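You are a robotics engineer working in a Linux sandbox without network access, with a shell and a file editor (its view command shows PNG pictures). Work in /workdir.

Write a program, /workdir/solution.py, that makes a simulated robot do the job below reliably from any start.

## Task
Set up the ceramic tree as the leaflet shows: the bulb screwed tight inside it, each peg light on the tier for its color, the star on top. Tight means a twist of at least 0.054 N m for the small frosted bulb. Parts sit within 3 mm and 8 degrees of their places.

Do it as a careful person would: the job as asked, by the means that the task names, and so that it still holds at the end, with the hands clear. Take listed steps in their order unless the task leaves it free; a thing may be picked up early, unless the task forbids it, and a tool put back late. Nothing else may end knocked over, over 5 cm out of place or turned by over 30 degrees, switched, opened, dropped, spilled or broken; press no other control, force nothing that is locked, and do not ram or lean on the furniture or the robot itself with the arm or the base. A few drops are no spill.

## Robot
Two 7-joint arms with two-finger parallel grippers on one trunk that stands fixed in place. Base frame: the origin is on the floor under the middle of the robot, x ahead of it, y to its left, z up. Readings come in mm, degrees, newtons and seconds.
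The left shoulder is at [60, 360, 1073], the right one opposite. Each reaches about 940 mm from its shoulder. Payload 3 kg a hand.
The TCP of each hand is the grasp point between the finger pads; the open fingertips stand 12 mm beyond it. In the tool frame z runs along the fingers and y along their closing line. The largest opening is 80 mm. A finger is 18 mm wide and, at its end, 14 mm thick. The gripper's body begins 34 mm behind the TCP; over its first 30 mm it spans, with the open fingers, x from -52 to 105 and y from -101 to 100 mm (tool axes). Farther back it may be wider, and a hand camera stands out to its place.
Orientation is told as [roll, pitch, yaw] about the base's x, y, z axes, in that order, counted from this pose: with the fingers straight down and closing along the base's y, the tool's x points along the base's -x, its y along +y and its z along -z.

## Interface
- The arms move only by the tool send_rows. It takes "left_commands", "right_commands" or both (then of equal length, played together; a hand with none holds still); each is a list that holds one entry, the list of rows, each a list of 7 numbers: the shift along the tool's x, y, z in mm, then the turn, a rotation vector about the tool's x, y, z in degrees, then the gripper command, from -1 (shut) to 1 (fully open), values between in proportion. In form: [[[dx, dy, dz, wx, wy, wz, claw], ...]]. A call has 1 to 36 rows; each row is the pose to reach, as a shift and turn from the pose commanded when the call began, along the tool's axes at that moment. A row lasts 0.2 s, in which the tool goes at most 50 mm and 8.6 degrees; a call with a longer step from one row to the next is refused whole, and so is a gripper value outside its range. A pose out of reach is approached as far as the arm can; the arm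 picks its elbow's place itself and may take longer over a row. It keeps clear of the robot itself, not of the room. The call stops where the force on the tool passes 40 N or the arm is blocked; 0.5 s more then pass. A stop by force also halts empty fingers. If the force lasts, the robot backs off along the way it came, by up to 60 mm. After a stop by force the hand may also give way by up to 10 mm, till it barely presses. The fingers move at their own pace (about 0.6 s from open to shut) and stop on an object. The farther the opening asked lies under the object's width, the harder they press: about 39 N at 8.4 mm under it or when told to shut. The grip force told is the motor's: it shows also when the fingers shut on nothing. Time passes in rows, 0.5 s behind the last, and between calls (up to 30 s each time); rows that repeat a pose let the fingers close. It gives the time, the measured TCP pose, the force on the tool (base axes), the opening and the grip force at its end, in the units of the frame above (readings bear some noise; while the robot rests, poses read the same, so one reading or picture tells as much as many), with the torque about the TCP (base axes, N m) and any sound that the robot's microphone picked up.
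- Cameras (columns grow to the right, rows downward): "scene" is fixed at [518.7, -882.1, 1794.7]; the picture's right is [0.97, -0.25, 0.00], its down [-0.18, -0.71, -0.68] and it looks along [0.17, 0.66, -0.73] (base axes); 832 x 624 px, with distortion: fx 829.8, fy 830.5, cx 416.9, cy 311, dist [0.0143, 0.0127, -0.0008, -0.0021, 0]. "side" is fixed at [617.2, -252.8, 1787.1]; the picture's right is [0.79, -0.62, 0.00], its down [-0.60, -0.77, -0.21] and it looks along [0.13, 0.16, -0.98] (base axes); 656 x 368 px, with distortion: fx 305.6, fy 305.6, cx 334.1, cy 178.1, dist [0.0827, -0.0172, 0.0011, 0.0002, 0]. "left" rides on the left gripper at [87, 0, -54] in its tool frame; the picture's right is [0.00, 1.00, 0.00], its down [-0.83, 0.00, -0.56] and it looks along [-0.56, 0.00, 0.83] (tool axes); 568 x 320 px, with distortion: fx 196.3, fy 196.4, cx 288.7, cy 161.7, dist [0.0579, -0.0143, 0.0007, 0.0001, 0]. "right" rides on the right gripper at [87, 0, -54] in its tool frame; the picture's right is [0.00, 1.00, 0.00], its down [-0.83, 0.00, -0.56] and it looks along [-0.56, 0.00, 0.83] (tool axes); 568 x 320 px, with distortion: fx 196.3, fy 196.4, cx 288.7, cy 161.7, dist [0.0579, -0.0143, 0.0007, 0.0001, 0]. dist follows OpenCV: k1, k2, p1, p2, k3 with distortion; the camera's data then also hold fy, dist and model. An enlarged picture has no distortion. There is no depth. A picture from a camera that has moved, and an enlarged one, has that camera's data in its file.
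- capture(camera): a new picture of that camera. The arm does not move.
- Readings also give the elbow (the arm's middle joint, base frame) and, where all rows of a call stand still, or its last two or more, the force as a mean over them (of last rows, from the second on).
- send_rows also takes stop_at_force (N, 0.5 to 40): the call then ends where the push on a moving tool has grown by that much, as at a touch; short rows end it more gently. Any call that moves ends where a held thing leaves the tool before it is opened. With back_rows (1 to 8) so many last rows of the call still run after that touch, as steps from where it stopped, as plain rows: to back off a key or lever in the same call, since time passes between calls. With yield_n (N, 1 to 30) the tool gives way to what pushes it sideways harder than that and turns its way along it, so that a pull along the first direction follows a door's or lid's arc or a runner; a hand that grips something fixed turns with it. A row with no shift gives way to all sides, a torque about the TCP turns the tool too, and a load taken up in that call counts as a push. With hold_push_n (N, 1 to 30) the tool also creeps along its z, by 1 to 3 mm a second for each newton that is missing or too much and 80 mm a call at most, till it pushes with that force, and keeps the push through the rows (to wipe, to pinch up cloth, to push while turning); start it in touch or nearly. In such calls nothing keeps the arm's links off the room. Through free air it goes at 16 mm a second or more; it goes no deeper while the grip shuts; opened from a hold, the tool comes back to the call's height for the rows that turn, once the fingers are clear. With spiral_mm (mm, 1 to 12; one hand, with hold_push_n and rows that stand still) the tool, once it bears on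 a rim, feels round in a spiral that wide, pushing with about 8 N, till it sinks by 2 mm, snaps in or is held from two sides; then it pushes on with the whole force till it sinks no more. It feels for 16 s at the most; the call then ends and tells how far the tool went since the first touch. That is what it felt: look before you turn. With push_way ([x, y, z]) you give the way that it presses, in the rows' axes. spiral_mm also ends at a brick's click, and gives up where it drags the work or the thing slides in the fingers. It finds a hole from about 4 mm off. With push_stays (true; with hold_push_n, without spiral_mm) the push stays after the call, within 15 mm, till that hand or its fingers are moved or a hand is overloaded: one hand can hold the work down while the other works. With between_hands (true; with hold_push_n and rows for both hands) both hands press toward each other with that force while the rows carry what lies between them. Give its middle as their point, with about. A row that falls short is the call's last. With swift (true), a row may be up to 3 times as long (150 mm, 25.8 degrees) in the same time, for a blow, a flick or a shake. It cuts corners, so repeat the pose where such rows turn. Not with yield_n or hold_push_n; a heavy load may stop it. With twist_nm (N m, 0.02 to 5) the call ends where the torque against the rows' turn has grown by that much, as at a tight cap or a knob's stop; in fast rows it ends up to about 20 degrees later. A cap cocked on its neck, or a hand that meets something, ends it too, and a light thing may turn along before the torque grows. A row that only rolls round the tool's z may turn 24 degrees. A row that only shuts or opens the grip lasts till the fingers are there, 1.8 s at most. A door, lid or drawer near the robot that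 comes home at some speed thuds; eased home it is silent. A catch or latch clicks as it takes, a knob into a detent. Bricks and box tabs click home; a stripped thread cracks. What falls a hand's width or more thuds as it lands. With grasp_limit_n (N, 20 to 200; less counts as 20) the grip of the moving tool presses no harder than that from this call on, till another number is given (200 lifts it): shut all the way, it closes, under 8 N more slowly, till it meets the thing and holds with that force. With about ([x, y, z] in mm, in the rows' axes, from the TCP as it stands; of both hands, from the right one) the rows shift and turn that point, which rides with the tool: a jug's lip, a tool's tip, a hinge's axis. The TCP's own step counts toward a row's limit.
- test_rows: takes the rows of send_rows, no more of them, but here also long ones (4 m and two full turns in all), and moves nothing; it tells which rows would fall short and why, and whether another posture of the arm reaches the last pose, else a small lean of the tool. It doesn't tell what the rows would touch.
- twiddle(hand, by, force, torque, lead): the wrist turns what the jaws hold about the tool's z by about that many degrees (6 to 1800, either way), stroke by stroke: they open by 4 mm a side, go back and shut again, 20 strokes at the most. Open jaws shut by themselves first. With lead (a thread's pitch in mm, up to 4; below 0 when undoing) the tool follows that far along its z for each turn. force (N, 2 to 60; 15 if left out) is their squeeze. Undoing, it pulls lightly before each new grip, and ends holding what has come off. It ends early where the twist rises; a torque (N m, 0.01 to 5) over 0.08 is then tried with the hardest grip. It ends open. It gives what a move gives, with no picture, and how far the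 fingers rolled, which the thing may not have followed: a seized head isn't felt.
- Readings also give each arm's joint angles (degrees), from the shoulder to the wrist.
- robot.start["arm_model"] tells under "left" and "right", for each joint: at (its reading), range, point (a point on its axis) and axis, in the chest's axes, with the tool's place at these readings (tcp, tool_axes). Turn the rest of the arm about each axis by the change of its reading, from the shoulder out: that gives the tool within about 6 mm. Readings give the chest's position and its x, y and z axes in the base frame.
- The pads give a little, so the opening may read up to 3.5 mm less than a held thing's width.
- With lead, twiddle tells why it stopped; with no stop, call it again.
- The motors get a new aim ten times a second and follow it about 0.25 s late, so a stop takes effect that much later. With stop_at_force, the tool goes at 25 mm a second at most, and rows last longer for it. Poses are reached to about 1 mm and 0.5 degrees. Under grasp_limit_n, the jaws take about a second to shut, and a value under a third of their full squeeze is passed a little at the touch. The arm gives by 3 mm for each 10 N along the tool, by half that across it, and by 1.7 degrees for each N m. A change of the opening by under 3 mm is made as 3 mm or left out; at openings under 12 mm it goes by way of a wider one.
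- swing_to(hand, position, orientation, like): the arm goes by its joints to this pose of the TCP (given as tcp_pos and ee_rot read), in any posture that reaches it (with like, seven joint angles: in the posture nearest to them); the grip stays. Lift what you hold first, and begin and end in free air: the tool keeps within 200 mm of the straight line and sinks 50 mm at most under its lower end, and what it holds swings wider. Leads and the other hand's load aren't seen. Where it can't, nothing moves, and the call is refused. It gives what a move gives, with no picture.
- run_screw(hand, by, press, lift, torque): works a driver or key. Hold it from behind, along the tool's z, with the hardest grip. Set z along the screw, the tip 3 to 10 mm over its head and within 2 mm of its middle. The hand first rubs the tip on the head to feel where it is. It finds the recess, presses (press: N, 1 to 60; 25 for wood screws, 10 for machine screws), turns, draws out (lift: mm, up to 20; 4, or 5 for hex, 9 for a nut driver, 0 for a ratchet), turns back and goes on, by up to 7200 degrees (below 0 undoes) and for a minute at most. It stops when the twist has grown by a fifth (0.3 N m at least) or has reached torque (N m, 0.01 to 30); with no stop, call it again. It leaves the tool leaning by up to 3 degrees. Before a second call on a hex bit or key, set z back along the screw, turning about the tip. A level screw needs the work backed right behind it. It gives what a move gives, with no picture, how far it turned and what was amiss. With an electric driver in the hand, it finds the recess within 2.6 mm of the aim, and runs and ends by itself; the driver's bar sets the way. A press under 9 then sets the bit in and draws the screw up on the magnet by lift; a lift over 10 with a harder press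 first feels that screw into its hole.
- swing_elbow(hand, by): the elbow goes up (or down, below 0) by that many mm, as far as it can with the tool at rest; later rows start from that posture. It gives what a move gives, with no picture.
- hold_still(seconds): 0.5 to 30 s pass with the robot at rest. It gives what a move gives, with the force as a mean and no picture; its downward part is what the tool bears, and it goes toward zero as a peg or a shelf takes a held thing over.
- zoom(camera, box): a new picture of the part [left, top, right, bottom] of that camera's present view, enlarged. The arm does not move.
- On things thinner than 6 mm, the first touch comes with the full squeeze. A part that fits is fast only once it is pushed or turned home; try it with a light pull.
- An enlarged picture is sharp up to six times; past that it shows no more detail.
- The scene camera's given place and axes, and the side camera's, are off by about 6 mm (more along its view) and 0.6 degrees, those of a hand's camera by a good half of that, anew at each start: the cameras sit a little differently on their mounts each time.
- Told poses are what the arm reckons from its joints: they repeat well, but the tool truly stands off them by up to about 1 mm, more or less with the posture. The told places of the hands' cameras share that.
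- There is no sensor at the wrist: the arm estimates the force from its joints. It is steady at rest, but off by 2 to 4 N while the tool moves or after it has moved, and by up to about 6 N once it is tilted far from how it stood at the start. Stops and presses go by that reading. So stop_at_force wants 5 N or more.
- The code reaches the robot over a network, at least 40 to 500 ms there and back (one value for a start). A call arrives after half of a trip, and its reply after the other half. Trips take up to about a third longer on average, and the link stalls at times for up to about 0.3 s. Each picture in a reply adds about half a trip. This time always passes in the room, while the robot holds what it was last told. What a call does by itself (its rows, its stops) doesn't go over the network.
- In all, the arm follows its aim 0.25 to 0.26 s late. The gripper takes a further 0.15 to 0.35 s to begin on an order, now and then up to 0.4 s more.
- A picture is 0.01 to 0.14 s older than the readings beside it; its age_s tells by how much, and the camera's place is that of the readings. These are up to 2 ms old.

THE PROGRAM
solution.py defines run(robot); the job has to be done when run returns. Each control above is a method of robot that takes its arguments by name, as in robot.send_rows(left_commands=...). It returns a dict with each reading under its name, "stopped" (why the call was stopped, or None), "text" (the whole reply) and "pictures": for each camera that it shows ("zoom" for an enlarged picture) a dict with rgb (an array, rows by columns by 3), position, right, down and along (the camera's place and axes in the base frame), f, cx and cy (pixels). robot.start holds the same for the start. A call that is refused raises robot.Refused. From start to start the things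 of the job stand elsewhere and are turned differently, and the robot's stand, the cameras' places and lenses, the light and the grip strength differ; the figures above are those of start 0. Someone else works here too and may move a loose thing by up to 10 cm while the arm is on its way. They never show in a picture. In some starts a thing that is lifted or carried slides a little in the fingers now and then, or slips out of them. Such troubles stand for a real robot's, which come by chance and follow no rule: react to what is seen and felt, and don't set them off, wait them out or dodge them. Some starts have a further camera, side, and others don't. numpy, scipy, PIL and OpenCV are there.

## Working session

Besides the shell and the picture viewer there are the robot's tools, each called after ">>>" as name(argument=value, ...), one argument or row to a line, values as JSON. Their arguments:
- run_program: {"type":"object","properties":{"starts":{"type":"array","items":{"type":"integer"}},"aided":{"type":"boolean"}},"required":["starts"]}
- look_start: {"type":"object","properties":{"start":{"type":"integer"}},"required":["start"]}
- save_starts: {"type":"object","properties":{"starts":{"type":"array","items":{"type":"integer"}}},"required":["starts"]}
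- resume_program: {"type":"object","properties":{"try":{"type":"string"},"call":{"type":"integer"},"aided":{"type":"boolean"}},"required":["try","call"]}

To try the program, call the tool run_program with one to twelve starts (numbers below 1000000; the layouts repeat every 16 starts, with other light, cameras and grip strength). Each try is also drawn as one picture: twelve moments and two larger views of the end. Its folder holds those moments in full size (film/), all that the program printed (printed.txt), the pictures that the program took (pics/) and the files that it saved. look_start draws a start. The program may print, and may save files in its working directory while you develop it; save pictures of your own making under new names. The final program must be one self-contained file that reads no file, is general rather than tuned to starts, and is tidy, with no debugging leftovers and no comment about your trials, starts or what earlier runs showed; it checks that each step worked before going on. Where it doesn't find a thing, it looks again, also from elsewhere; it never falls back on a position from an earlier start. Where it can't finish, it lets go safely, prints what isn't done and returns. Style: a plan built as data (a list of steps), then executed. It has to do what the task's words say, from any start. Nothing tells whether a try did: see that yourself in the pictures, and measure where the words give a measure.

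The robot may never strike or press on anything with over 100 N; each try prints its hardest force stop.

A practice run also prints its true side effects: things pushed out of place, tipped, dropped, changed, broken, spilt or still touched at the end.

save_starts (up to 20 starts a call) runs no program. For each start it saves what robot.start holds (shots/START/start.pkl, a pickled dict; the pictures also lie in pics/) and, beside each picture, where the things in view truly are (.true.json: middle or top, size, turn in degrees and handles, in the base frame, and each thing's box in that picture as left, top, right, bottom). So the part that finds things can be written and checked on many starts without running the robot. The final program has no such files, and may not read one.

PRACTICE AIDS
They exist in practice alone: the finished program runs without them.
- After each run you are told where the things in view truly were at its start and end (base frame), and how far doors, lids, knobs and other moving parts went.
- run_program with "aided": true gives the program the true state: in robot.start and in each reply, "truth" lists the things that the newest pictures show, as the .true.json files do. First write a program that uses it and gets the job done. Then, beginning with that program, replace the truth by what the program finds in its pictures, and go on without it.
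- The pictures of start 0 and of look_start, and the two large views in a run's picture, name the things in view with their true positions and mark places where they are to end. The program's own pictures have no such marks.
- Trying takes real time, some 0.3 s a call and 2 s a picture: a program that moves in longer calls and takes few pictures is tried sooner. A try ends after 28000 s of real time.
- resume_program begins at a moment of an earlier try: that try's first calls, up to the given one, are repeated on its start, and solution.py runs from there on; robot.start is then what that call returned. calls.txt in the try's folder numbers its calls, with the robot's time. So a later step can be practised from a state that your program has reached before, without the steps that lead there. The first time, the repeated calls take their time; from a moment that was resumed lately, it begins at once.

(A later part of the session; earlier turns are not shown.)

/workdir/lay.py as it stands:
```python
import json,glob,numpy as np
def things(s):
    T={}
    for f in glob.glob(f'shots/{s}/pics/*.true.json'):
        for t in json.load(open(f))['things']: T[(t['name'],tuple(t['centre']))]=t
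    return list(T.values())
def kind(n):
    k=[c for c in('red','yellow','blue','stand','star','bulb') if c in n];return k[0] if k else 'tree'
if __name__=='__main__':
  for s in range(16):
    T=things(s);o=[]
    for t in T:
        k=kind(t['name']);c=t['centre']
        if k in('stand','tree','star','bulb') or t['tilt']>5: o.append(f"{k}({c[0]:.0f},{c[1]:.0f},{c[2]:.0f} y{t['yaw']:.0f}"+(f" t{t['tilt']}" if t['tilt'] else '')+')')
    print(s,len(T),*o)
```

```bash
cd /workdir; cat src/g_job.py
```

```text
# ------------------------------------------------------------------------------------------------ the job

# Where the left hand takes its overviews, as (x, y, z, pitch, yaw) from under its shoulder; the right one mirrors them.
# Each further round is gone through only if the rounds before it did not show all parts.
OVERVIEWS = [
    [(540, -30, 27, 0, 0), (540, -250, 27, 0, 0), (670, -160, 7, 12, 0)],
    [(640, 80, 27, 0, -50), (660, -300, 17, -12, -35), (480, -140, 27, 8, 0)],
]


class Job:
    def __init__(self, robot):
        self.hands = [Hand(robot, name) for name in ("left", "right")]
        self.scene = Scene(self.hands)
        self.site = None
        self.surveyed = self.tight = self.inspected = False

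    # .......................................................................................... getting about

    def travel(self, hand, tool):
        load = load_balls(hand.load.kind, hand.grasp) if hand.load else None
        if self.scene.ground is None:
            stops = [tool]
        else:
            stops = self.scene.space(hand.load).route(hand, hand.grip, hand.tool, tool, load)
        if stops is None:
            raise Trouble("there is no free way")
        hand.move(*stops, speed=HANDLING[hand.load.kind].speed if hand.load else 45)

    def go_home(self, hand):
        if norm(hand.tool - hand.home) > 5:
            self.travel(hand, hand.home)
            hand.ease_posture()

    def make_way_for(self, hand):
        for other in self.hands:
            if other is not hand:
                self.go_home(other)

    # .......................................................................................... seeing

    def calibrate(self):
        """Raises both hands over everything and finds how their cameras sit."""
        for hand in self.hands:
            hand.opening = 50
            hand.move(shifted(hand.tool, max(hand.home[2, 3] - hand.tool[2, 3], 0) * UP), hand.home)
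            hand.ease_posture()
        for hand in self.hands:
            for tool in self.overviews(hand, OVERVIEWS[0] + OVERVIEWS[1]):
                hand.move(tool)
                if hand.calibrate():
                    break
            self.go_home(hand)

    @staticmethod
    def overviews(hand, places):
        return [tool_frame(hand.shoulder + [x, y * hand.side, z], (0, pitch, yaw * hand.side))
                for x, y, z, pitch, yaw in places]

    def survey(self):
        """Finds all parts anew, and looks from more places as long as one is missing."""
        views = []
        for places in OVERVIEWS:
            for hand in self.hands:
                self.make_way_for(hand)
                for tool in self.overviews(hand, places):
                    self.travel(hand, tool)
                    views.append(hand.zoom(WIDE_BOX))
            if self.identify(views):
                break
        self.surveyed = self.scene.ground is not None

    def identify(self, views):
        """Brings the scene up to date with the overviews, and tells whether they show all parts."""
        scene = self.scene
        stand = search_stand(views, np.arange(600, 900, 3) if scene.ground is None else scene.ground.height + np.arange(-3, 13, 3))
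        if stand is None and scene.ground is None:
            return False
        table = stand.pose[2, 3] if scene.ground is None else scene.ground.height
        tree = search_tree(views, table + np.array([0, BOARD_LOW, TREE_SEAT]), [stand] if stand else [])
        if tree is None:
            return False
        self.renew(stand, tree, table)
        for floors in ((-6, 28), (28, 230)):
            for kind, count in COUNTS.items():
                missing = count - sum(part.kind == kind for part in scene.parts)
                scene.parts += search(kind, missing, views, scene.parts, table + np.array(floors))
        if scene.ground is None:
            lows = [part.lowest() for part in scene.parts if abs(part.lowest() - table) < 7]
            scene.ground = Ground(views, scene.parts, (table + np.median(lows)) / 2)
        scene.level(scene.ground.height)
        for part in scene.loose(*COUNTS):
            scene.note_if_seated(part)
        return len(scene.parts) == 2 + sum(COUNTS.values())

    def renew(self, stand, tree, table):
        """Takes over newly found poses of the stand and the tree, with all that is set into them, and forgets the rest."""
        scene = self.scene
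        scene.parts = [part for part in scene.parts if part.base or part.kind not in COUNTS] or [stand, tree]
        old_stand, old_tree = scene.one("stand"), scene.one("tree")
        if scene.riders(old_tree) and abs(wrapped(yaw_of(tree.pose) - yaw_of(old_tree.pose))) > 90:
            tree.pose = tree.pose @ frame(yaw=180)
        old_tree.base = old_stand if abs(tree.pose[2, 3] - table - TREE_SEAT) < 4.5 else None
        if old_tree.base:
            scene.set_pose(old_stand, shifted(old_stand.pose, (place_of(tree.pose) - place_of(old_stand.pose)) * [1, 1, 0]))
        elif stand:
            scene.set_pose(old_stand, stand.pose)
        scene.set_pose(old_tree, tree.pose)

    def locate(self, part, views, reach, play=2.0):
        """Corrects a part's pose from close views."""
        pose, agreed = fit_part(views, part, resting_tries(part, play, reach), self.scene.parts)
        if agreed < 0.5:
            raise Trouble(f"the {part.kind} part is not where it was")
        self.scene.set_pose(part, pose)

    def check_load(self, hand, view):
        """Corrects how the held part lies in the fingers."""
        part = Part(hand.load.kind, view.tool @ hand.grasp)
        firm = (0.7, 0.5, 0.7, 0.5, 0.5, 1) if part.kind in BIG_PARTS else (1, 0.3, 1, 1, 1, 1)
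        tries = [(0, firm, 3.0, 0), (0, (4, 0.5, 4, 2, 8, 2), 8.0, 0.12)]
        pose, agreed = fit_part([view], part, tries, self.scene.riders(hand.load), held=True)
        if agreed < 0.45:
            raise Trouble(f"the {part.kind} part has slid in the fingers")
        hand.grasp = inv(view.tool) @ pose

    @staticmethod
    def look_at(hand, part, margin):
        pose = hand.tool @ hand.grasp if part is hand.load else part.pose
        return hand.look(carry(pose, part.shape.balls[:, :3]), margin)

    @staticmethod
    def look_at_seat(hand, seat):
        """A picture of the held part and of what lies round its seat."""
        held = Part(hand.load.kind, hand.tool @ hand.grasp)
        return hand.look(np.vstack([carry(seat, ring(25, STEM, 6)), *held.hulls()]), 6)

    def peek(self, hand, part, tools):
        """Corrects a part's pose from the first of these tool poses at which there is room."""
        costs = self.scene.space().cost(hand, hand.grip, np.array(tools), [(0, 0)])
        self.travel(hand, tools[np.argmax(costs < costs.min() + 0.3)])
        self.locate(part, [self.look_at(hand, part, 8)], 5.0)

    # .......................................................................................... handling

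    def reach_for(self, move):
        """Brings the open fingers round a part, looking twice on the way."""
        hand, part, views = move.hand, move.part, []
        hand.grip, hand.opening = move.grip, move.grip.opening
        self.travel(hand, backed(move.take, LOOKS[0]))
        for back, reach, speed in ((LOOKS[1], 5.0, 25), (0, 2.5, 10)):
            views.append(self.look_at(hand, part, 8))
            self.locate(part, views, reach)
            hand.move(backed(move.take, back), speed=speed, exact=not back)

    def pick(self, move):
        hand, part, grip, scene = move.hand, move.part, move.grip, self.scene
        self.reach_for(move)
        hand.set_fingers(0, grasp_limit_n=HANDLING[part.kind].force)
        if not grip.width - 3.5 < hand.width < grip.width + 3 + abs(grip.skew) / 8:
            raise Trouble(f"the fingers missed the {part.kind} part")
        if abs(part.lowest() - scene.ground.height) < 4.4 and part.upright:
            scene.level(0.7 * scene.ground.height + 0.3 * part.lowest())
        hand.load, hand.source = part, (hand.tool, part.pose)
        hand.grasp = inv(move.spin @ grip.tool) if grip.skew else inv(hand.tool) @ part.pose
        hand.move(backed(hand.tool, rise=lift_of(move)), speed=10)

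    def bring_over(self, hand, goal, hover):
        """Carries the held part to where its goal is in sight, and sees how it lies in the fingers."""
        self.travel(hand, first_aim(goal @ inv(hand.grasp), hand.load.kind, hover))
        self.check_load(hand, self.look_at(hand, hand.load, 8))

    @staticmethod
    def hold_over(hand, goal, height, speed, lead_in=False, exact=False):
        """Brings the held part to this height above its goal."""
        over = backed(goal @ inv(hand.grasp), rise=height)
        way = [backed(over, *LEAD_IN[0])] if lead_in and hand.load.kind not in BIG_PARTS else []
        hand.move(*way, over, speed=speed, exact=exact)

    def set_down(self, hand, goal, hover):
        """Sets the held part on the table, or the tree on its stand."""
        self.bring_over(hand, goal, hover)
        self.hold_over(hand, goal, hover, 20, lead_in=True, exact=True)
        self.hold_over(hand, goal, -0.3, 6 if hover > 20 else 3)
        if hand.miss(goal @ inv(hand.grasp)) > 4:
            raise Trouble(f"the {hand.load.kind} part did not go all the way down")
        self.let_go(hand, goal)

    def insert(self, hand, base, seat):
        """Aims the held part at its hole by sight, feels its way in, and lets it go; `seat` is in the base's frame."""
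        hover, probe, drop = HANDLING[hand.load.kind].heights
        self.bring_over(hand, base.pose @ seat, hover)
        views = [self.look_at_seat(hand, base.pose @ seat)]
        self.locate(base, views, 4.0, 1.5)
        self.hold_over(hand, base.pose @ seat, hover, 20, lead_in=True)
        ahead = unit((place_of(hand.tool) - views[0].eye) * [1, 1, 0])
        for nudge in (0, -1.8, 1.8, -3.5, 3.5):
            view = self.look_at_seat(hand, base.pose @ seat)
            self.check_load(hand, view)
            self.locate(base, [*views, view], 2.5, 1.0)
            goal = shifted(base.pose @ seat, nudge * ahead)
            self.hold_over(hand, goal, hover, 10)
            self.hold_over(hand, goal, probe, 3)
            if self.height_over(hand, base, seat) < probe + 2:
                self.hold_over(hand, goal, drop, 3)
                self.let_go(hand, base.pose @ seat)
                return
            self.hold_over(hand, goal, hover, 5)
            views = []
        raise Trouble(f"the {hand.load.kind} part does not go into its hole")

    def height_over(self, hand, base, seat):
        """How far the held part is above its seat, though the base may have given way under it."""
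        view = self.look_at_seat(hand, base.pose @ seat)
        self.check_load(hand, view)
        pose = base.pose
        if base.kind == "tree":
            pose, _ = fit_part([view], base, [(0, (1.5, 1.5, 1.5, 3, 3, 1), 4.0, 0)], self.scene.parts)
        return (inv(pose @ seat) @ hand.tool @ hand.grasp)[2, 3]

    def let_go(self, hand, pose):
        self.scene.set_pose(hand.load, pose)
        hand.load = None
        hand.set_fingers(hand.grip.opening)
        hand.move(backed(hand.tool, RETREAT), speed=20)

    def rests_well(self, view, part):
        """Whether the picture shows the part where it is thought to be."""
        lean = 0.6 if part.kind in BIG_PARTS else 3
        pose, agreed = fit_part([view], part, [(0, (1, 1, 2, lean, lean, 2), 3.0, 0)], self.scene.parts)
        error = inv(part.pose) @ pose
        return agreed > 0.5 and norm(place_of(error)) < 4 and tilt_of(error) < 7

    def choose(self, moves):
        """The first of the moves that has a free way and that the arm can follow."""
        for move in moves[:8]:
            self.make_way_for(move.hand)
            way = self.scene.way(move)
            if way and move.hand.can_follow(way):
                return move
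        return None

    def transfer(self, moves):
        """Carries out the best of the moves, and tells whether there was one."""
        move, scene = self.choose(moves), self.scene
        if move is None:
            return False
        hand, part, base, hover, level = move.hand, move.part, move.base, move.hover, scene.ground.height
        goal = move.goal @ inv(move.spin)
        seat = inv(base.pose) @ goal if base else None
        if part.kind == "tree" and part.base is None:
            self.peek(hand, base, [backed(move.goal @ move.grip.tool, rise=rise) for rise in range(-100, 61, 40)])
        self.pick(move)
        if base is None:
            self.set_down(hand, shifted(goal, (scene.ground.height - level) * UP), hover)
        elif part.kind == "tree":
            self.set_down(hand, frame(place_of(part.pose if part.base else base.pose @ seat), yaw=yaw_of(goal)), hover)
        else:
            self.insert(hand, base, seat)
        part.base = base
        view = self.look_at(hand, part, 12)
        if not self.rests_well(view, part):
            part.base = base if part.kind == "bulb" else None
            raise Trouble(f"the {part.kind} part does not rest where it was put")
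        if part.kind in BIG_PARTS:
            self.locate(part, [view], 3.0)
        return True

    def park(self, part, avoid=()):
        return self.transfer(self.scene.parking_moves(part, self.site, avoid))

    def unblock(self, part, places, possible):
        """Parks a small part that keeps something from being possible, and tells whether it did."""
        small = [other for other in self.scene.loose("bulb", *PEG_COLOURS) if other is not part]
        small.sort(key=lambda other: min(norm(other.middle - place) for place in places))
        for count in range(1, min(len(small), 6) + 1):
            with self.scene.supposing(without=small[:count]):
                if not possible():
                    continue
            return any(self.park(other, places) for other in reversed(small[:count]))
        return False

    def recover(self):
        """Puts back what is held, frees the hands and has the table surveyed again."""
        self.surveyed = self.inspected = False
        for hand in self.hands:
            if hand.load and hand.width > 3:
                with suppress(Trouble):
                    self.put_back(hand)
            hand.load = None
            if norm(hand.tool - hand.home) > 5:
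                with suppress(Trouble):
                    hand.set_fingers(max(hand.opening, hand.grip.opening))
                    if hand.tool[2, 3] < hand.home[2, 3] - 60:
                        hand.move(backed(hand.tool, 35), speed=15)

    def put_back(self, hand):
        tool, pose = hand.source
        held = Part(hand.load.kind, tool @ hand.grasp)
        offset = place_of(pose) - place_of(held.pose)
        offset[2] = max(Part(held.kind, pose).lowest() - held.lowest(), 0)
        above = backed(shifted(tool, offset), rise=5 if hand.load.base else HANDLING[held.kind].lift)
        if hand.miss(above) > 25:
            hand.send(hand.rows([backed(hand.tool, 2 * step, 3 * step) for step in range(1, 6)]))
            self.travel(hand, above)
        hand.move(above, shifted(tool, offset), speed=6)

    # .......................................................................................... the steps

    def at_site(self):
        stand = self.scene.one("stand")
        return self.site is not None and norm((self.site - place_of(stand.pose))[:2]) < 12 or self.mounted("tree")

    def mounted(self, kind):
        return sum(part.kind == kind and part.base is not None for part in self.scene.parts) == COUNTS.get(kind, 1)

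    def bring_stand(self):
        """Clears a site within reach of both arms and sets the stand there."""
        scene, stand = self.scene, self.scene.one("stand")
        if self.site is None:
            self.site = scene.choose_site()
            return
        self.site[2] = scene.ground.height
        goals = frame(self.site) @ SPINS
        under = [part for part in scene.loose("bulb", *PEG_COLOURS)
                 if cdist(part.balls()[:, :2], self.site[None, :2]).min() < 80]
        if under:
            self.clear(under)
        elif not (any(self.park(part) for part in self.stranded()) or self.transfer(scene.moves(stand, goals))
                  or self.unblock(stand, [stand.middle, self.site], lambda: scene.moves(stand, goals))):
            self.site = None
            raise Trouble("the stand can't be moved")

    def stranded(self):
        """The pegs that could not be picked up any more once the tree stands at the site."""
        scene, pegs, stranded = self.scene, self.scene.loose(*PEG_COLOURS), []
        with scene.finished(self.site):
            for peg in pegs:
                with scene.supposing(without=[other for other in pegs if other is not peg]):
                    if not scene.ready(peg):
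                        stranded.append(peg)
        return stranded

    def clear(self, parts):
        """Parks one of these parts, or else one that is in their way."""
        scene = self.scene
        if not (any(self.park(part) for part in parts) or any(
                self.unblock(part, [part.middle], lambda: any(scene.holds(part, direct=False))) for part in parts)):
            raise Trouble(f"the {parts[0].kind} part can't be picked up")

    def mount(self, kind):
        """Sets one more part of this kind into its seat, or makes that possible."""
        scene = self.scene
        base, seats = scene.seats(kind)
        parts = sorted(scene.loose(kind), key=lambda part: norm(part.middle - base.middle))
        if not parts:
            raise Trouble(f"no loose {kind} part is in sight")
        if any(self.transfer([move for move in scene.moves(part, seats, base) if move.cost < 3.5]) for part in parts):
            return
        if base.kind == "tree":
            turned = scene.best_turn(parts)
            if turned is not None and self.transfer(scene.moves(base, turned[None], base.base)):
                return
        if any(self.transfer(scene.moves(part, seats, base)) for part in parts):
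            return
        if not any(self.unblock(part, [part.middle, base.middle], lambda: scene.moves(part, seats, base)) for part in parts):
            self.clear(parts)

    def mount_tree(self):
        if not any(self.park(part) for part in self.stranded()):
            self.mount("tree")

    def screw_bulb(self):
        """Runs the bulb in, then tightens it with a push that keeps the stand from turning along."""
        scene = self.scene
        stand, bulb = scene.one("stand"), scene.one("bulb")
        moves = scene.screw_moves()
        if not moves:
            raise Trouble("there is no room to turn the bulb")
        hand = moves[0].hand
        self.make_way_for(hand)
        self.reach_for(moves[0])
        start, excess = moves[0].take, bulb.pose[2, 3] - scene.ground.height - BULB_HOME
        left = min(excess + 1.5, BULB_LOOSE - BULB_HOME) / BULB_LEAD * 360
        for _ in range(3):
            if left > 100:
                left -= abs(hand.call("twiddle", hand=hand.name, by=float(left), force=12, lead=BULB_LEAD)["fingers rolled"])
                hand.move(shifted(start, (place_of(hand.tool) - place_of(start)) * UP), exact=True)
        tight = any(self.tighten(hand, backed(start, -excess)) > 1.3 * BULB_TWIST for _ in range(6))
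        scene.set_pose(bulb, stand.pose @ frame(BULB_HOME * UP))
        views = []
        for back in reversed(LOOKS):
            hand.move(backed(hand.tool, rise=start[2, 3] + back - hand.tool[2, 3]), speed=25)
            views.append(self.look_at(hand, stand, 8))
        self.locate(stand, views, 4.0)
        self.locate(bulb, views, 6.0, 3.0)
        if not tight or bulb.pose[2, 3] - stand.pose[2, 3] > BULB_HOME + 3:
            raise Trouble("the bulb is not tight yet")
        self.tight = True

    @staticmethod
    def tighten(hand, start):
        """Turns the bulb on, at most till the lightly shut fingers slip, and gives the twist that they had on it."""
        hand.move(start, exact=True)
        hand.set_fingers(0, grasp_limit_n=22)
        hand.send([[0, 0, 0, 0, 0, turn, -1] for turn in range(5, 121, 5)], hold_push_n=7)
        twist = hand.reading("ft_torque")[2]
        hand.set_fingers(SCREW_GRIP.opening)
        return twist - hand.reading("ft_torque")[2]

    def inspect(self):
        """Looks the finished tree over from both sides."""
        scene, views = self.scene, []
        tree = scene.one("tree")
        for hand in self.hands:
            self.make_way_for(hand)
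            for x, y, yaw in ((-60, 0, 0), (0, 90, -70)):
                tool = tool_frame(place_of(tree.pose) + [x, y * hand.side, 320], (0, 0, yaw * hand.side))
                if np.isfinite(hand.strain(tool)):
                    self.travel(hand, tool)
                    views.append(hand.look(np.vstack(hulls_of([tree, *scene.riders(tree)])), 10))
        doubtful = []
        for view in views:
            self.locate(tree, [view], 5.0)
            doubtful.append({part for part in scene.riders(tree) if not self.rests_well(view, part)})
        amiss = set.intersection(*doubtful) if doubtful else ()
        for part in amiss:
            part.base = None
        if amiss:
            raise Trouble("not every part is seen in its seat")
        self.inspected = True

    def finish(self):
        for hand in self.hands:
            self.go_home(hand)


@dataclass
class Step:
    name: str
    done: callable
    act: callable


def run(robot):
    job = Job(robot)
    plan = [
        Step("find the parts", lambda: job.surveyed, job.survey),
        Step("set the stand within reach", job.at_site, job.bring_stand),
        Step("set the bulb into the socket", lambda: job.mounted("bulb"), lambda: job.mount("bulb")),
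        Step("screw the bulb tight", lambda: job.tight, job.screw_bulb),
        Step("set the tree on the stand", lambda: job.mounted("tree"), job.mount_tree),
        *[Step(f"set the {colour} pegs into their tier", lambda colour=colour: job.mounted(colour),
               lambda colour=colour: job.mount(colour)) for colour in PEG_COLOURS],
        Step("set the star on top", lambda: job.mounted("star"), lambda: job.mount("star")),
        Step("look the tree over", lambda: job.inspected, job.inspect),
    ]
    job.calibrate()
    troubles = 0
    for _ in range(120):
        try:
            step = next((step for step in plan if not step.done()), None)
            if step is None or troubles > 12:
                break
            step.act()
        except Trouble as trouble:
            print(f"Trouble: {trouble}")
            troubles += 1
            job.recover()
    job.finish()
```

```bash
cd /workdir; cat dbg.py; cat mock.py; cat m2.py; cat tr.sh; cat ed.py
```

```text
# ======== debugging harness
import pickle, time, traceback
np.set_printoptions(precision=1, suppress=True, linewidth=200)
_F = open("dbg.txt", "w"); _V = []; _S = dict(calls=0, truth=[], job=None, t0=time.time(), clock=0)
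def _p(*a):
    print(f"[{_S['calls']:4d} {_S['clock']:6.1f}]", *a, file=_F); _F.flush()
def _kind(n):
    k = [c for c in ('red', 'yellow', 'blue', 'stand', 'star', 'bulb') if c in n]; return k[0] if k else 'tree'
_H = {'stand': 24, 'tree': 98.5, 'star': 29.5, 'bulb': 26.5}
def _err(kind, pose):
    c = carry(pose, _H.get(kind, 19.5) * UP)
    T = [t for t in _S['truth'] if _kind(t['name']) == kind]
    if not T: return ''
    t = min(T, key=lambda t: norm(c - t['centre']))
    return f"ERR {c - t['centre']} tilt {tilt_of(pose):.1f}/{t['tilt']}" + (f" yaw {yaw_of(pose):.1f}/{t['yaw']}" if kind in ('tree', 'star', 'stand') else '')
_call = Hand.call
def call(self, control, **a):
    _S['calls'] += 1
    r = _call(self, control, **a)
    _S['clock'] = r.get('clock', _S['clock'])
    if r.get('truth'): _S['truth'] = r['truth']
    if control not in ('zoom', 'test_rows'):
        o = {k: v for k, v in a.items() if not k.endswith('commands')}
        _p('    ', control, self.name[0], place_of(self.tool), orientation_of(self.tool), 'w', self.width, 'F', self.reading('contact_force'), 'Tz', self.reading('ft_torque')[2], o or '', r.get('stopped') or '', [l for l in r['text'].split('\n') if 'sound' in l or 'heard' in l] or '')
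    if control == 'twiddle': _p({k: v for k, v in r.items() if not k.startswith(('left', 'right', 'chest', 'text', 'truth'))})
    if control == 'test_rows' and any('short' in k for k in r): _p('   test_rows', r['text'][:300])
    return r
Hand.call = call
_zoom = Hand.zoom
def zoom(self, box):
    v = _zoom(self, box); v.n = _S['calls']; j = _S['job']; P = j.scene.parts
    _V.append(dict(n=v.n, hand=self.name, camera=v.camera, tool=v.tool, gain=self.gain, opening=v.opening, load=v.load, truth=_S['truth'], grasp=self.grasp if self.load else None,
                   held=P.index(self.load) if self.load in P else None, parts=[(p.kind, p.pose, P.index(p.base) if p.base else None) for p in P]))
    return v
Hand.zoom = zoom
_fit = fit_part
def fit_part(views, part, tries, others=(), held=False):
    pose, q = _fit(views, part, tries, others, held)
    who = traceback.extract_stack(limit=2)[0].name
    if not who.startswith('search'):
        d = inv(part.pose) @ pose
        _p('  fit', who, part.kind, [v.n for v in views], 'q %.2f' % q, 'moved', Part(part.kind, pose).middle - part.middle, 'turn', Rotation.from_matrix(pose[:3, :3] @ part.pose[:3, :3].T).as_rotvec(degrees=True), _err(part.kind, pose))
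    return pose, q
_pick = Job.pick
def pick(self, m):
    T = m.take; G = m.goal @ m.grip.tool
    _p('MOVE', m.hand.name, m.part.kind, 'seat' if m.base else 'park', 'up' if m.part.upright else 'lying', place_of(T), orientation_of(T), '->', place_of(G), orientation_of(G), 'cost %.2f' % m.cost, 'skew', m.grip.skew, 'w', m.grip.width)
    return _pick(self, m)
Job.pick = pick
_move = Hand.move
def move(self, *stops, **k):
    _move(self, *stops, **k)
    if self.miss(stops[-1]) > 1.0: _p('      miss', place_of(self.tool) - place_of(stops[-1]))
Hand.move = move
def _logged(name):
    f = getattr(Job, name)
    def g(*a):
        r = f(*a[1:]) if name == 'tighten' else f(*a); _p('  ', name.upper(), '%.3f' % r); return r
    setattr(Job, name, g)
_logged('height_over'); _logged('tighten')
_id = Job.identify
def identify(self, views):
    t = time.time(); r = _id(self, views)
    _p('IDENTIFY', r, len(self.scene.parts), 'table', self.scene.ground and self.scene.ground.height, '%.0fs' % (time.time() - t))
    for p in self.scene.parts: _p('     ', p.kind, p.middle, 'tilt %.0f' % tilt_of(p.pose), 'on ' + p.base.kind if p.base else '')
    return r
Job.identify = identify
_rec = Job.recover
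def recover(self):
    _p('TROUBLE', ' | '.join(f'{f.name}:{f.lineno}' for f in traceback.extract_tb(__import__('sys').exc_info()[2])), __import__('sys').exc_info()[1]); _rec(self)
Job.recover = recover
_init = Job.__init__
def init(self, robot):
    _S['job'] = self; _init(self, robot)
Job.__init__ = init
_run = run
def run(robot):
    try: _run(robot)
    except Exception: _p(traceback.format_exc()); print(traceback.format_exc()[-900:])
    finally:
        j = _S['job']; g = j.scene.ground
        pickle.dump(dict(views=_V, ground=g and g.__dict__, mounts={h.name: (h.told_mount, h.mount) for h in j.hands}), open('dbg.pkl', 'wb'))
        _p('END real %.0fs cpu %.0fs' % (time.time() - _S['t0'], time.process_time()))
import sys,time,pickle,glob,json
SRC=''.join(open(f).read() for f in sorted(glob.glob('src/*.py')))
exec(SRC)
import lay
np.set_printoptions(precision=1,suppress=True,linewidth=170)
class Mock:
    class Refused(Exception): pass
    def __init__(s,n):
        s.start=pickle.load(open(f'shots/{n}/start.pkl','rb'));s.r={k:v for k,v in s.start.items() if k!='pictures'};s.r['stopped']=None;s.calls=0;s.rows=0
    def send_rows(s,left_commands=None,right_commands=None,**k):
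        h='left' if left_commands else 'right';R=np.array((left_commands or right_commands)[0]);assert len(R)<=36
        d=np.diff(np.vstack([np.zeros(7),R]),axis=0);rot=Rotation.from_rotvec(np.vstack([np.zeros(3),R[:,3:6]]),degrees=True)
        assert norm(d[:,:3],axis=1).max()<=50 and np.degrees((rot[:-1].inv()*rot[1:]).magnitude()).max()<=8.6,d
        T=tool_frame(s.r[h+'_tcp_pos'],s.r[h+'_ee_rot']);M=frame(R[-1,:3]);M[:3,:3]=rot[-1].as_matrix();T=T@M
        s.r=dict(s.r);s.r[h+'_tcp_pos']=place_of(T);s.r[h+'_ee_rot']=orientation_of(T);hand=[x for x in s.job.hands if x.name==h][0]
        s.r[h+'_width']=max((R[-1,6]+1)*40,hand.grip.width);s.r[h+'_contact_force']=[0,0,0];s.r[h+'_ft_torque']=[0,0,.2*(R[-1,6]<-.9)];s.calls+=1;s.rows+=len(R);return s.r
    def test_rows(s,**k): return {}
    def twiddle(s,by,**k): return {**s.r,'fingers rolled':by}
def true_parts(n):
    out=[]
    for t in lay.things(n):
        k=lay.kind(t['name']);c=np.array(t['centre'],float);H={'stand':24,'tree':98.5,'star':29.5,'bulb':26.5}.get(k,19.5)
        if t['tilt']<5: p=frame([*c[:2],t['foot_top_z'][0]],yaw=t['yaw'])
        else: p=frame(c,pitch=t['tilt'],yaw=AXES.get((n,k),0))@frame(-H*UP)
        out.append(Part(k,p))
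    return out
if __name__=='__main__':
  SC=pickle.load(open('tmp/scenes.pkl','rb'))
  for n in map(int,sys.argv[1].split(',')):
    rob=Mock(n);t0=time.time();LOG=[]
    oi=Job.__init__
    def init(s,r): oi(s,r);rob.job=s
    Job.__init__=init
    Hand.zoom=lambda s,box:None;Hand.calibrate=lambda s:True
    def identify(s,views):
        if s.scene.parts: return True
        P,G=SC[n];s.scene.parts=[Part(k,p) for k,p in P];g=Ground.__new__(Ground);g.__dict__.update(G);s.scene.ground=g;s.scene.level(g.height);return True
    Job.identify=identify;Job.locate=lambda *a,**k:None;Job.check_load=lambda *a:None
    Job.rests_well=lambda *a:True;Job.height_over=lambda *a:0
    class V: eye=np.zeros(3)
    Hand.zoom=lambda s,box:V
    op=Job.pick
    def pick(s,m):
        T=m.take;G=m.goal@m.grip.tool
        LOG.append(f"{m.hand.name[0].upper()}{m.part.kind[:4]}{'>' if m.base else '~'}{m.cost:.1f}")
        if len(sys.argv)>2: print(f'  {time.time()-t0:5.1f}',m.hand.name,m.part.kind,'seat' if m.base else 'PARK',place_of(T),orientation_of(T),'->',place_of(G),orientation_of(G),'%.2f'%m.cost,m.grip.skew)
        return op(s,m)
    Job.pick=pick
    run(rob);Job.pick=op;Job.__init__=oi
    j=rob.job;print(n,'OK' if j.mounted('star') else 'FAIL','site',j.site,'t%.0f'%(time.time()-t0),'calls',rob.calls,'rows',rob.rows,*LOG)
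exec(open('mock.py').read().split("if __name__")[0])
SC=pickle.load(open('tmp/scenes.pkl','rb'))
def scene(n):
    rob=Mock(n);j=Job(rob);s=j.scene;P,G=SC[n];s.parts=[Part(k,p) for k,p in P];g=Ground.__new__(Ground);g.__dict__.update(G);s.ground=g;s.level(g.height);return s
def why(s,part,top=14):
    sp=s.space(part);P=equal_poses(part);print(part.kind,part.middle,axis_of(part.pose),'low',part.lowest()-s.ground.height)
    for g in HANDLING[part.kind].grips(part.upright,False)[:top]:
        for h in s.hands:
            T=P@g.approach;ok=(np.abs(T[:,2,1])<=.14)&(T[:,2,2]<=-.45)
            for t in T[ok][:2]:
                path=np.array([backed(t,*x) for x in[(80,0),(30,0),(0,0),(0,46)]])
                if not np.isfinite(h.strain(path)).all(): continue
                G=[sp.gaps(path,carry(path,[np.add(l,hh)/2]),np.array([e]),np.abs(np.subtract(hh,l))/2-e).min() for l,hh,e in gripper_boxes(g)]
                print(' ',h.name,'%.2f'%g.handicap,g.skew,orientation_of(t),h.strain(path).max().round(2),np.array(G),sp.ball_gaps(path,WRIST_BALLS).min().round(1),sp.arm_gaps(h,g,path))
if __name__=='__main__':
    s=scene(int(sys.argv[1]));why(s,s.one(sys.argv[2]),int(sys.argv[3]));print([(place_of(b[0]),yaw_of(b[0]).round(),b[1],b[2]) for b in s.ground.boards])
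#!/bin/bash
# show context of troubles
for d in "$@"; do echo "== $d"; grep -B${B:-4} TROUBLE $d/dbg.txt | cut -c1-${W:-210}; tail -1 $d/dbg.txt; done
def sub(f,a,b):
    f='src/'+[x for x in __import__('os').listdir('src') if x.startswith(f)][0]
    s=open(f).read();assert s.count(a)==1,(f,s.count(a),a);open(f,'w').write(s.replace(a,b))
def cut(f,a,b,new):
    f='src/'+[x for x in __import__('os').listdir('src') if x.startswith(f)][0]
    s=open(f).read();assert s.count(a)==1,(f,s.count(a),a);i=s.index(a);j=s.index(b,i+1) if b else len(s);open(f,'w').write(s[:i]+new+s[j:])
```

```bash
cd /workdir; cat src/b_vision.py
```

```text
# ------------------------------------------------------------------------------------------------ pictures

class View:
    """An undistorted picture with the pose of its camera (x right, y down, z along) and of the tool."""

    def __init__(self, picture, camera, tool, gain, opening, load=()):
        self.rgb = picture["rgb"].astype(np.float32) * gain
        self.f, self.centre = picture["f"], np.array([picture["cx"], picture["cy"]]) - 0.5
        self.camera, self.tool, self.opening, self.load = camera, tool, opening, list(load)
        self.size = self.rgb.shape[:2]
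        self.cache = {}

    @property
    def eye(self):
        return place_of(self.camera)

    def project(self, points):
        local = (points - self.eye) @ self.camera[:3, :3]
        return local[..., :2] / np.maximum(local[..., 2:], 1.0) * self.f + self.centre

    def scale(self, points):
        """Pixels per mm at these points."""
        return self.f / np.maximum((points - self.eye) @ self.camera[:3, 2], 1.0)

    def rays(self, pixels):
        return np.c_[(pixels - self.centre) / self.f, np.ones(len(pixels))] @ self.camera[:3, :3].T

    @staticmethod
    def sample(image, pixels):
        return ndimage.map_coordinates(image, [pixels[..., 1], pixels[..., 0]], np.float32, order=1, cval=np.nan)

    def stencil(self, hulls, grow=0):
        """Where these convex pieces lie in the picture."""
        mask = np.zeros(self.size, np.uint8)
        for points in hulls:
            pixels = np.clip(self.project(points), -8000, 8000)
            cv2.fillConvexPoly(mask, cv2.convexHull(np.round(pixels * 8).astype(np.int32)), 1, shift=3)
        return cv2.dilate(mask, np.ones((2 * grow + 1,) * 2, np.uint8))

    def fingers(self):
        inner = self.opening / 2
        boxes = [((-9, inner + 1, -6), (9, inner + 14, 10)), ((-11, inner + 9, -34), (11, inner + 26, -6))]
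        return [carry(self.tool, block(low, high) * [1, side, 1]) for low, high in boxes for side in (-1, 1)]

    def contrast(self, colour):
        """A picture that is bright where things have this colour."""
        if colour not in self.cache:
            self.cache[colour] = self.rgb @ np.array(CONTRASTS[colour], np.float32)
        return self.cache[colour]

    def mask(self, colour):
        if "masks" not in self.cache:
            self.cache["masks"] = colour_masks(self.rgb)
        return self.cache["masks"][colour]

    def thickness(self, colour):
        """For each pixel, how deep it lies inside a patch of this colour."""
        if (colour, "thickness") not in self.cache:
            mask = cv2.morphologyEx(self.mask(colour).astype(np.uint8), cv2.MORPH_CLOSE, np.ones((3, 3), np.uint8))
            if colour != "white":
                mask = ndimage.binary_fill_holes(mask).astype(np.uint8)
            self.cache[colour, "thickness"] = cv2.distanceTransform(mask, cv2.DIST_L2, 5)
        return self.cache[colour, "thickness"]


CONTRASTS = {"red": (1, -0.8, -0.2), "yellow": (0.5, 0.5, -1), "brass": (0.6, 0.4, -1), "blue": (-0.8, -0.2, 1),
             "white": (0.2, 0.3, 0.5), "black": (-0.3, -0.4, -0.3), "rim": (1, -0.6, 0.6)}


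def table_colour(rgb):
    """The commonest near-grey colour of a picture."""
    pixels = rgb.reshape(-1, 3)
    top = pixels.max(1)
    return np.median(pixels[top - pixels.min(1) <= 0.2 * top], axis=0)


def colour_masks(rgb):
    """Colour classes of a picture whose gain makes the table grey, at a level near 1."""
    hue, saturation, value = cv2.split(cv2.cvtColor(cv2.GaussianBlur(rgb, (0, 0), 0.7), cv2.COLOR_RGB2HSV))
    pale = saturation < 0.13
    level = np.clip(np.median(value[pale]), 0.7, 1.3) if pale.any() else 1.0

    def near(middle, width):
        return np.abs(wrapped(hue - middle)) < width

    return {"red": near(357, 15) & (saturation > 0.42) & (value > 0.25),
            "yellow": (near(47, 11) & (saturation > 0.55) | near(51, 9) & (saturation > 0.38)) & (value > 0.4),
            "brass": near(44, 12) & (saturation > 0.5) | near(48, 8) & (saturation > 0.33),
            "blue": near(225, 22) & (saturation > 0.38) & (value > 0.25),
            "green": near(140, 35) & (saturation > 0.25),
            "wood": near(31, 11) & (saturation > 0.22) & (saturation < 0.65),
            "white": (saturation < 0.2) & (value > 1.14 * level),
            "black": (value < 0.62 * level) & (saturation < 0.4),
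            "table": (saturation < 0.1) & (np.abs(value / level - 0.95) < 0.35)}


# ------------------------------------------------------------------------------------------------ fitting

def line_edges(view, colour, points, along, inward):
    """Edge samples on a line; `inward` points to the side that has the colour."""
    pixels = view.project(points)
    normals = unit(view.project(points + along) - pixels)[:, ::-1] * [1, -1]
    normals *= -np.sign(np.sum((view.project(points + inward) - pixels) * normals, axis=1))[:, None]
    return colour, points, normals


def outline_edges(view, part, ignored):
    """Edge samples along the outline of a part, but for the stem of one that is set in."""
    hulls = part.hulls()
    own = view.stencil(hulls)
    for (colour, _), hull in zip(part.shape.pieces, hulls):
        pixels = view.project(hull)
        corners = cv2.convexHull(pixels.astype(np.float32), returnPoints=False)[:, 0]
        corners = np.r_[corners, corners[0]]
        sides = np.diff(pixels[corners], axis=0)
        run = np.r_[0, np.cumsum(norm(sides, axis=1))]
        stations = np.linspace(0, run[-1], int(np.clip(run[-1] / 2, 8, 120)), endpoint=False)
        points = np.transpose([np.interp(stations, run, values) for values in hull[corners].T])
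        normals = unit(sides[np.searchsorted(run, stations, "right") - 1])[:, ::-1] * [1, -1]
        seen = view.sample(own | ignored, view.project(points) + 2.5 * normals) == 0
        if part.base:
            seen &= (points - place_of(part.pose)) @ axis_of(part.pose) > STEM - 0.5
        yield colour, points[seen], normals[seen]


def rim_edges(view, tree, ignored):
    """Edge samples along the visible stretches of the tree's rims."""
    posts = [carry(tree.pose, mouth + lathe((-11, 7.5), (1, 7.5))) for tier in TIERS[:3] for mouth in tier.mouths()]
    hidden = ignored | view.stencil(posts)
    for tier, hull in reversed(list(zip(TIERS, tree.hulls()))):
        angles = np.linspace(0.3, 360.3, tier.tips * 22, endpoint=False)
        points = carry(tree.pose, tier.rim(angles))
        along = unit(carry(tree.pose, tier.rim(angles + 0.2)) - points)
        outward, up = np.cross(along, axis_of(tree.pose)), axis_of(tree.pose)
        seen = np.sum((outward + up) * unit(view.eye - points), axis=1) > 0.4
        seen &= view.sample(hidden, view.project(points)) == 0
        yield line_edges(view, "rim", points[seen], along[seen], (outward - up)[seen])
        hidden = hidden | view.stencil([hull], 2)


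def stand_edges(view, stand, ignored):
    """Edge samples round the near wall of the socket and round those of the red dots that face the camera."""
    def shown(colour, points, along, inward, wanted=True):
        seen = wanted & (view.sample(ignored, view.project(points)) == 0)
        return line_edges(view, colour, *(np.broadcast_to(values, points.shape)[seen] for values in (points, along, inward)))

    up = axis_of(stand)
    facing = stand @ frame(yaw=bearing(carry(inv(stand), view.eye)))
    ways = ring(1, 0, 60, -60)[:21] @ facing[:3, :3].T
    for height, inward in ((34.4, up), (SOCKET_TOP - 0.6, -up)):
        yield shown("black", carry(stand, height * UP) + 11 * ways, np.cross(up, ways), inward)
    for side in (-1, 1):
        points = carry(facing, np.linspace((1, 11 * side, 35), (1, 11 * side, SOCKET_TOP - 1.5), 15))
        yield shown("black", points, up, -side * facing[:3, 1])
    for dot in carry(stand, STAND_DOTS):
        outward, sight = unit(dot - carry(stand, -20 * UP)), unit(view.eye - dot)
        ways = unit(np.cross(sight, ring(1, 0, 16) @ view.camera[:3, :3].T))
        yield shown("red", dot + 2.6 * ways, np.cross(sight, ways), -ways, (ways @ outward > -0.3) & (outward @ sight > 0.1))


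PAD_LINES = [((8.75, 3, 9.82), (8.75, 8, 9.82), (0, 0, -1)), ((8.75, 9.15, -4), (8.75, 9.15, 8), (0, -1, 0)),
             ((7, 7.64, -5.8), (-7, 7.64, -5.8), (0, -1, 0)), ((-8.75, 2, -5.18), (-8.75, 7, -5.18), (0, 0, 1))]


def pad_edges(view, tool):
    """Edge samples along the black finger pads."""
    for (start, end, inward), side in itertools.product(PAD_LINES, (-1, 1)):
        mirror = np.array([1, side, 1])
        points = carry(tool, (np.linspace(start, end, 16) + [0, view.opening / 2, 0]) * mirror)
        yield line_edges(view, "black", points, unit(points[1] - points[0]), tool[:3, :3] @ (inward * mirror))


def trace(view, colour, points, normals, reach):
    """For each edge sample, the plane through the eye in which the nearest strong edge lies, and its strength."""
    pixels = view.project(points)
    span = np.ceil(max(2.0, reach * np.median(view.scale(points))))
    steps = np.arange(-span - 1.5, span + 1.6, 0.5)
    profile = view.sample(view.contrast(colour), pixels[:, None] + normals[:, None] * steps[:, None])
    fall, steps = np.nan_to_num(profile[:, :-4] - profile[:, 4:]), steps[2:-2]
    if colour == "white":
        fall = np.abs(fall)
    best = np.clip(np.argmax(fall * (1 - 0.4 * (steps / steps[-1]) ** 2), axis=1), 1, len(steps) - 2)
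    before, peak, after = (fall[np.arange(len(best)), best + k] for k in (-1, 0, 1))
    offset = steps[best] + np.clip((before - after) / np.minimum(before - 2 * peak + after, -1e-6), -2, 2) / 4
    across = np.sum(((pixels - view.centre) + normals * offset[:, None]) * normals, axis=1) / view.f
    planes = unit(np.c_[normals, -across]) @ view.camera[:3, :3].T
    return planes, np.clip(peak / 0.08 - 0.5, 0, 1)


def fit_edges(views, edges, guess, pivot, play, reach, axes):
    """Moves a pose till its edges lie on those of the pictures.

    `play` holds the expected errors of the guess: three shifts and three turns about `pivot`, along `axes`.
    Returns the pose and the share of the edge samples that agree with it.
    """
    spread = np.r_[play[:3], np.radians(play[3:]), 0.5]
    change, pose, agreed = np.zeros(7), guess, 0.0
    for reach in np.geomspace(reach, 0.8, 5):
        found = [(points, *trace(view, colour, points, normals, reach), np.tile(view.eye, (len(points), 1)),
                  1 / view.scale(points))
                 for view in views for colour, points, normals in edges(view, pose) if len(points)]
        if not found:
            return guess, 0.0
        points, planes, strength, eyes, pixel = (np.concatenate(column) for column in zip(*found))
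        local = carry(inv(pose), points)
        noise = np.hypot(0.1, 0.4 * pixel)
        for _ in range(4):
            points = carry(pose, local)
            miss = np.sum(planes * (points - eyes), axis=1) + change[6] * pixel
            arms = points - pivot - axes @ change[:3]
            slope = np.c_[planes @ axes, np.cross(arms, planes) @ axes, pixel] * spread
            weight = strength / (1 + (miss / np.maximum(reach / 3, noise)) ** 2) / noise ** 2
            weight *= min(1.0, 40 * len(views) / len(miss))
            change += spread * np.linalg.solve(slope.T @ (slope * weight[:, None]) + np.eye(7),
                                               -slope.T @ (weight * miss) - change / np.maximum(spread, 1e-9))
            motion = frame(pivot + axes @ change[:3])
            motion[:3, :3] = Rotation.from_rotvec(axes @ change[3:6]).as_matrix()
            pose = motion @ shifted(guess, -pivot)
        agreed = np.mean(strength * (np.abs(miss) < 3 * noise))
    return pose, agreed


def edges_of(part, views, others=(), held=False):
    """The function that gives the part's edges in a view at a pose."""
    def in_the_way(view):
        nearer = [other for other in others if other not in (part, part.base) and (
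            other.kind == part.kind or other.base is part or view.scale(other.middle) > view.scale(part.middle))]
        return view.stencil(hulls_of(nearer) + view.fingers() + ([] if held else view.load), 2)

    ignored = {view: in_the_way(view) for view in views}
    if part.kind == "tree":
        return lambda view, pose: rim_edges(view, Part("tree", pose), ignored[view])
    if part.kind == "stand":
        return lambda view, pose: stand_edges(view, pose, ignored[view])
    return lambda view, pose: outline_edges(view, Part(part.kind, pose, part.base), ignored[view])


def fit_part(views, part, tries, others=(), held=False):
    """The part's pose as the pictures show it, and how well they agree.

    Each try is (turn of the guess about its axis, play, reach, handicap).  The play is along the part's own axes,
    for a held part along the tool's.
    """
    edges, fits = edges_of(part, views, others, held), []
    axes = (views[0].tool if held else part.pose)[:3, :3]
    for turn, play, reach, handicap in tries:
        pose, agreed = fit_edges(views, edges, part.pose @ frame(yaw=turn), part.middle, np.array(play, float), reach, axes)
        fits.append((agreed - handicap, pose, agreed))
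    return max(fits, key=lambda fit: fit[0])[1:]


def resting_tries(part, play, reach):
    """The tries for a part that rests on something and is known to within about `play` mm."""
    if part.kind == "stand":
        return [(turn, (play, play, play, 0, 0, 2), reach, abs(turn) / 200) for turn in (0, 6, -6, 12, -12)]
    if part.kind == "tree":
        return [(0, (play, play, play, lean, lean, play), reach, handicap) for lean, handicap in ((0.2, 0), (3, 0.1))]
    twist = 2 * play * (part.kind == "star")
    leans = ((0, 0), (10, 0.15)) if part.upright else ((3 * play, 0),)
    return [(0, (play, play, play, lean, lean, twist), reach, handicap) for lean, handicap in leans]


def best_shift(views, edges, pose, offsets, gap):
    """Of the given shifts of a pose, the one whose edges meet the most contrast: (score, shifted pose)."""
    score = np.zeros(len(offsets))
    for view in views:
        for colour, points, normals in edges(view, pose):
            pixels, image = view.project(points + offsets[:, None]), view.contrast(colour)
            step = normals * gap * view.scale(points)[:, None]
            fall = view.sample(image, pixels - step) - view.sample(image, pixels + step)
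            score += np.tanh(np.nan_to_num(fall) / 0.6).sum(1)
    return score.max(), shifted(pose, offsets[np.argmax(score)])


def true_mount(view):
    """The camera's pose on the tool, from where the picture shows the finger pads, and how well they agree."""
    sight = unit(place_of(view.tool) - view.eye)
    axes = np.array([view.tool[:3, 1], np.cross(sight, view.tool[:3, 1]), sight])
    _, tool = best_shift([view], pad_edges, view.tool, lattice((9, 0.6), (9, 0.6), (12, 2)) @ axes, 0.6)
    tool, agreed = fit_edges([view], pad_edges, tool, view.eye, np.array([3, 3, 3, 0.22, 0.22, 0.22]), 1.5, axes.T)
    return inv(tool) @ view.camera, agreed
```

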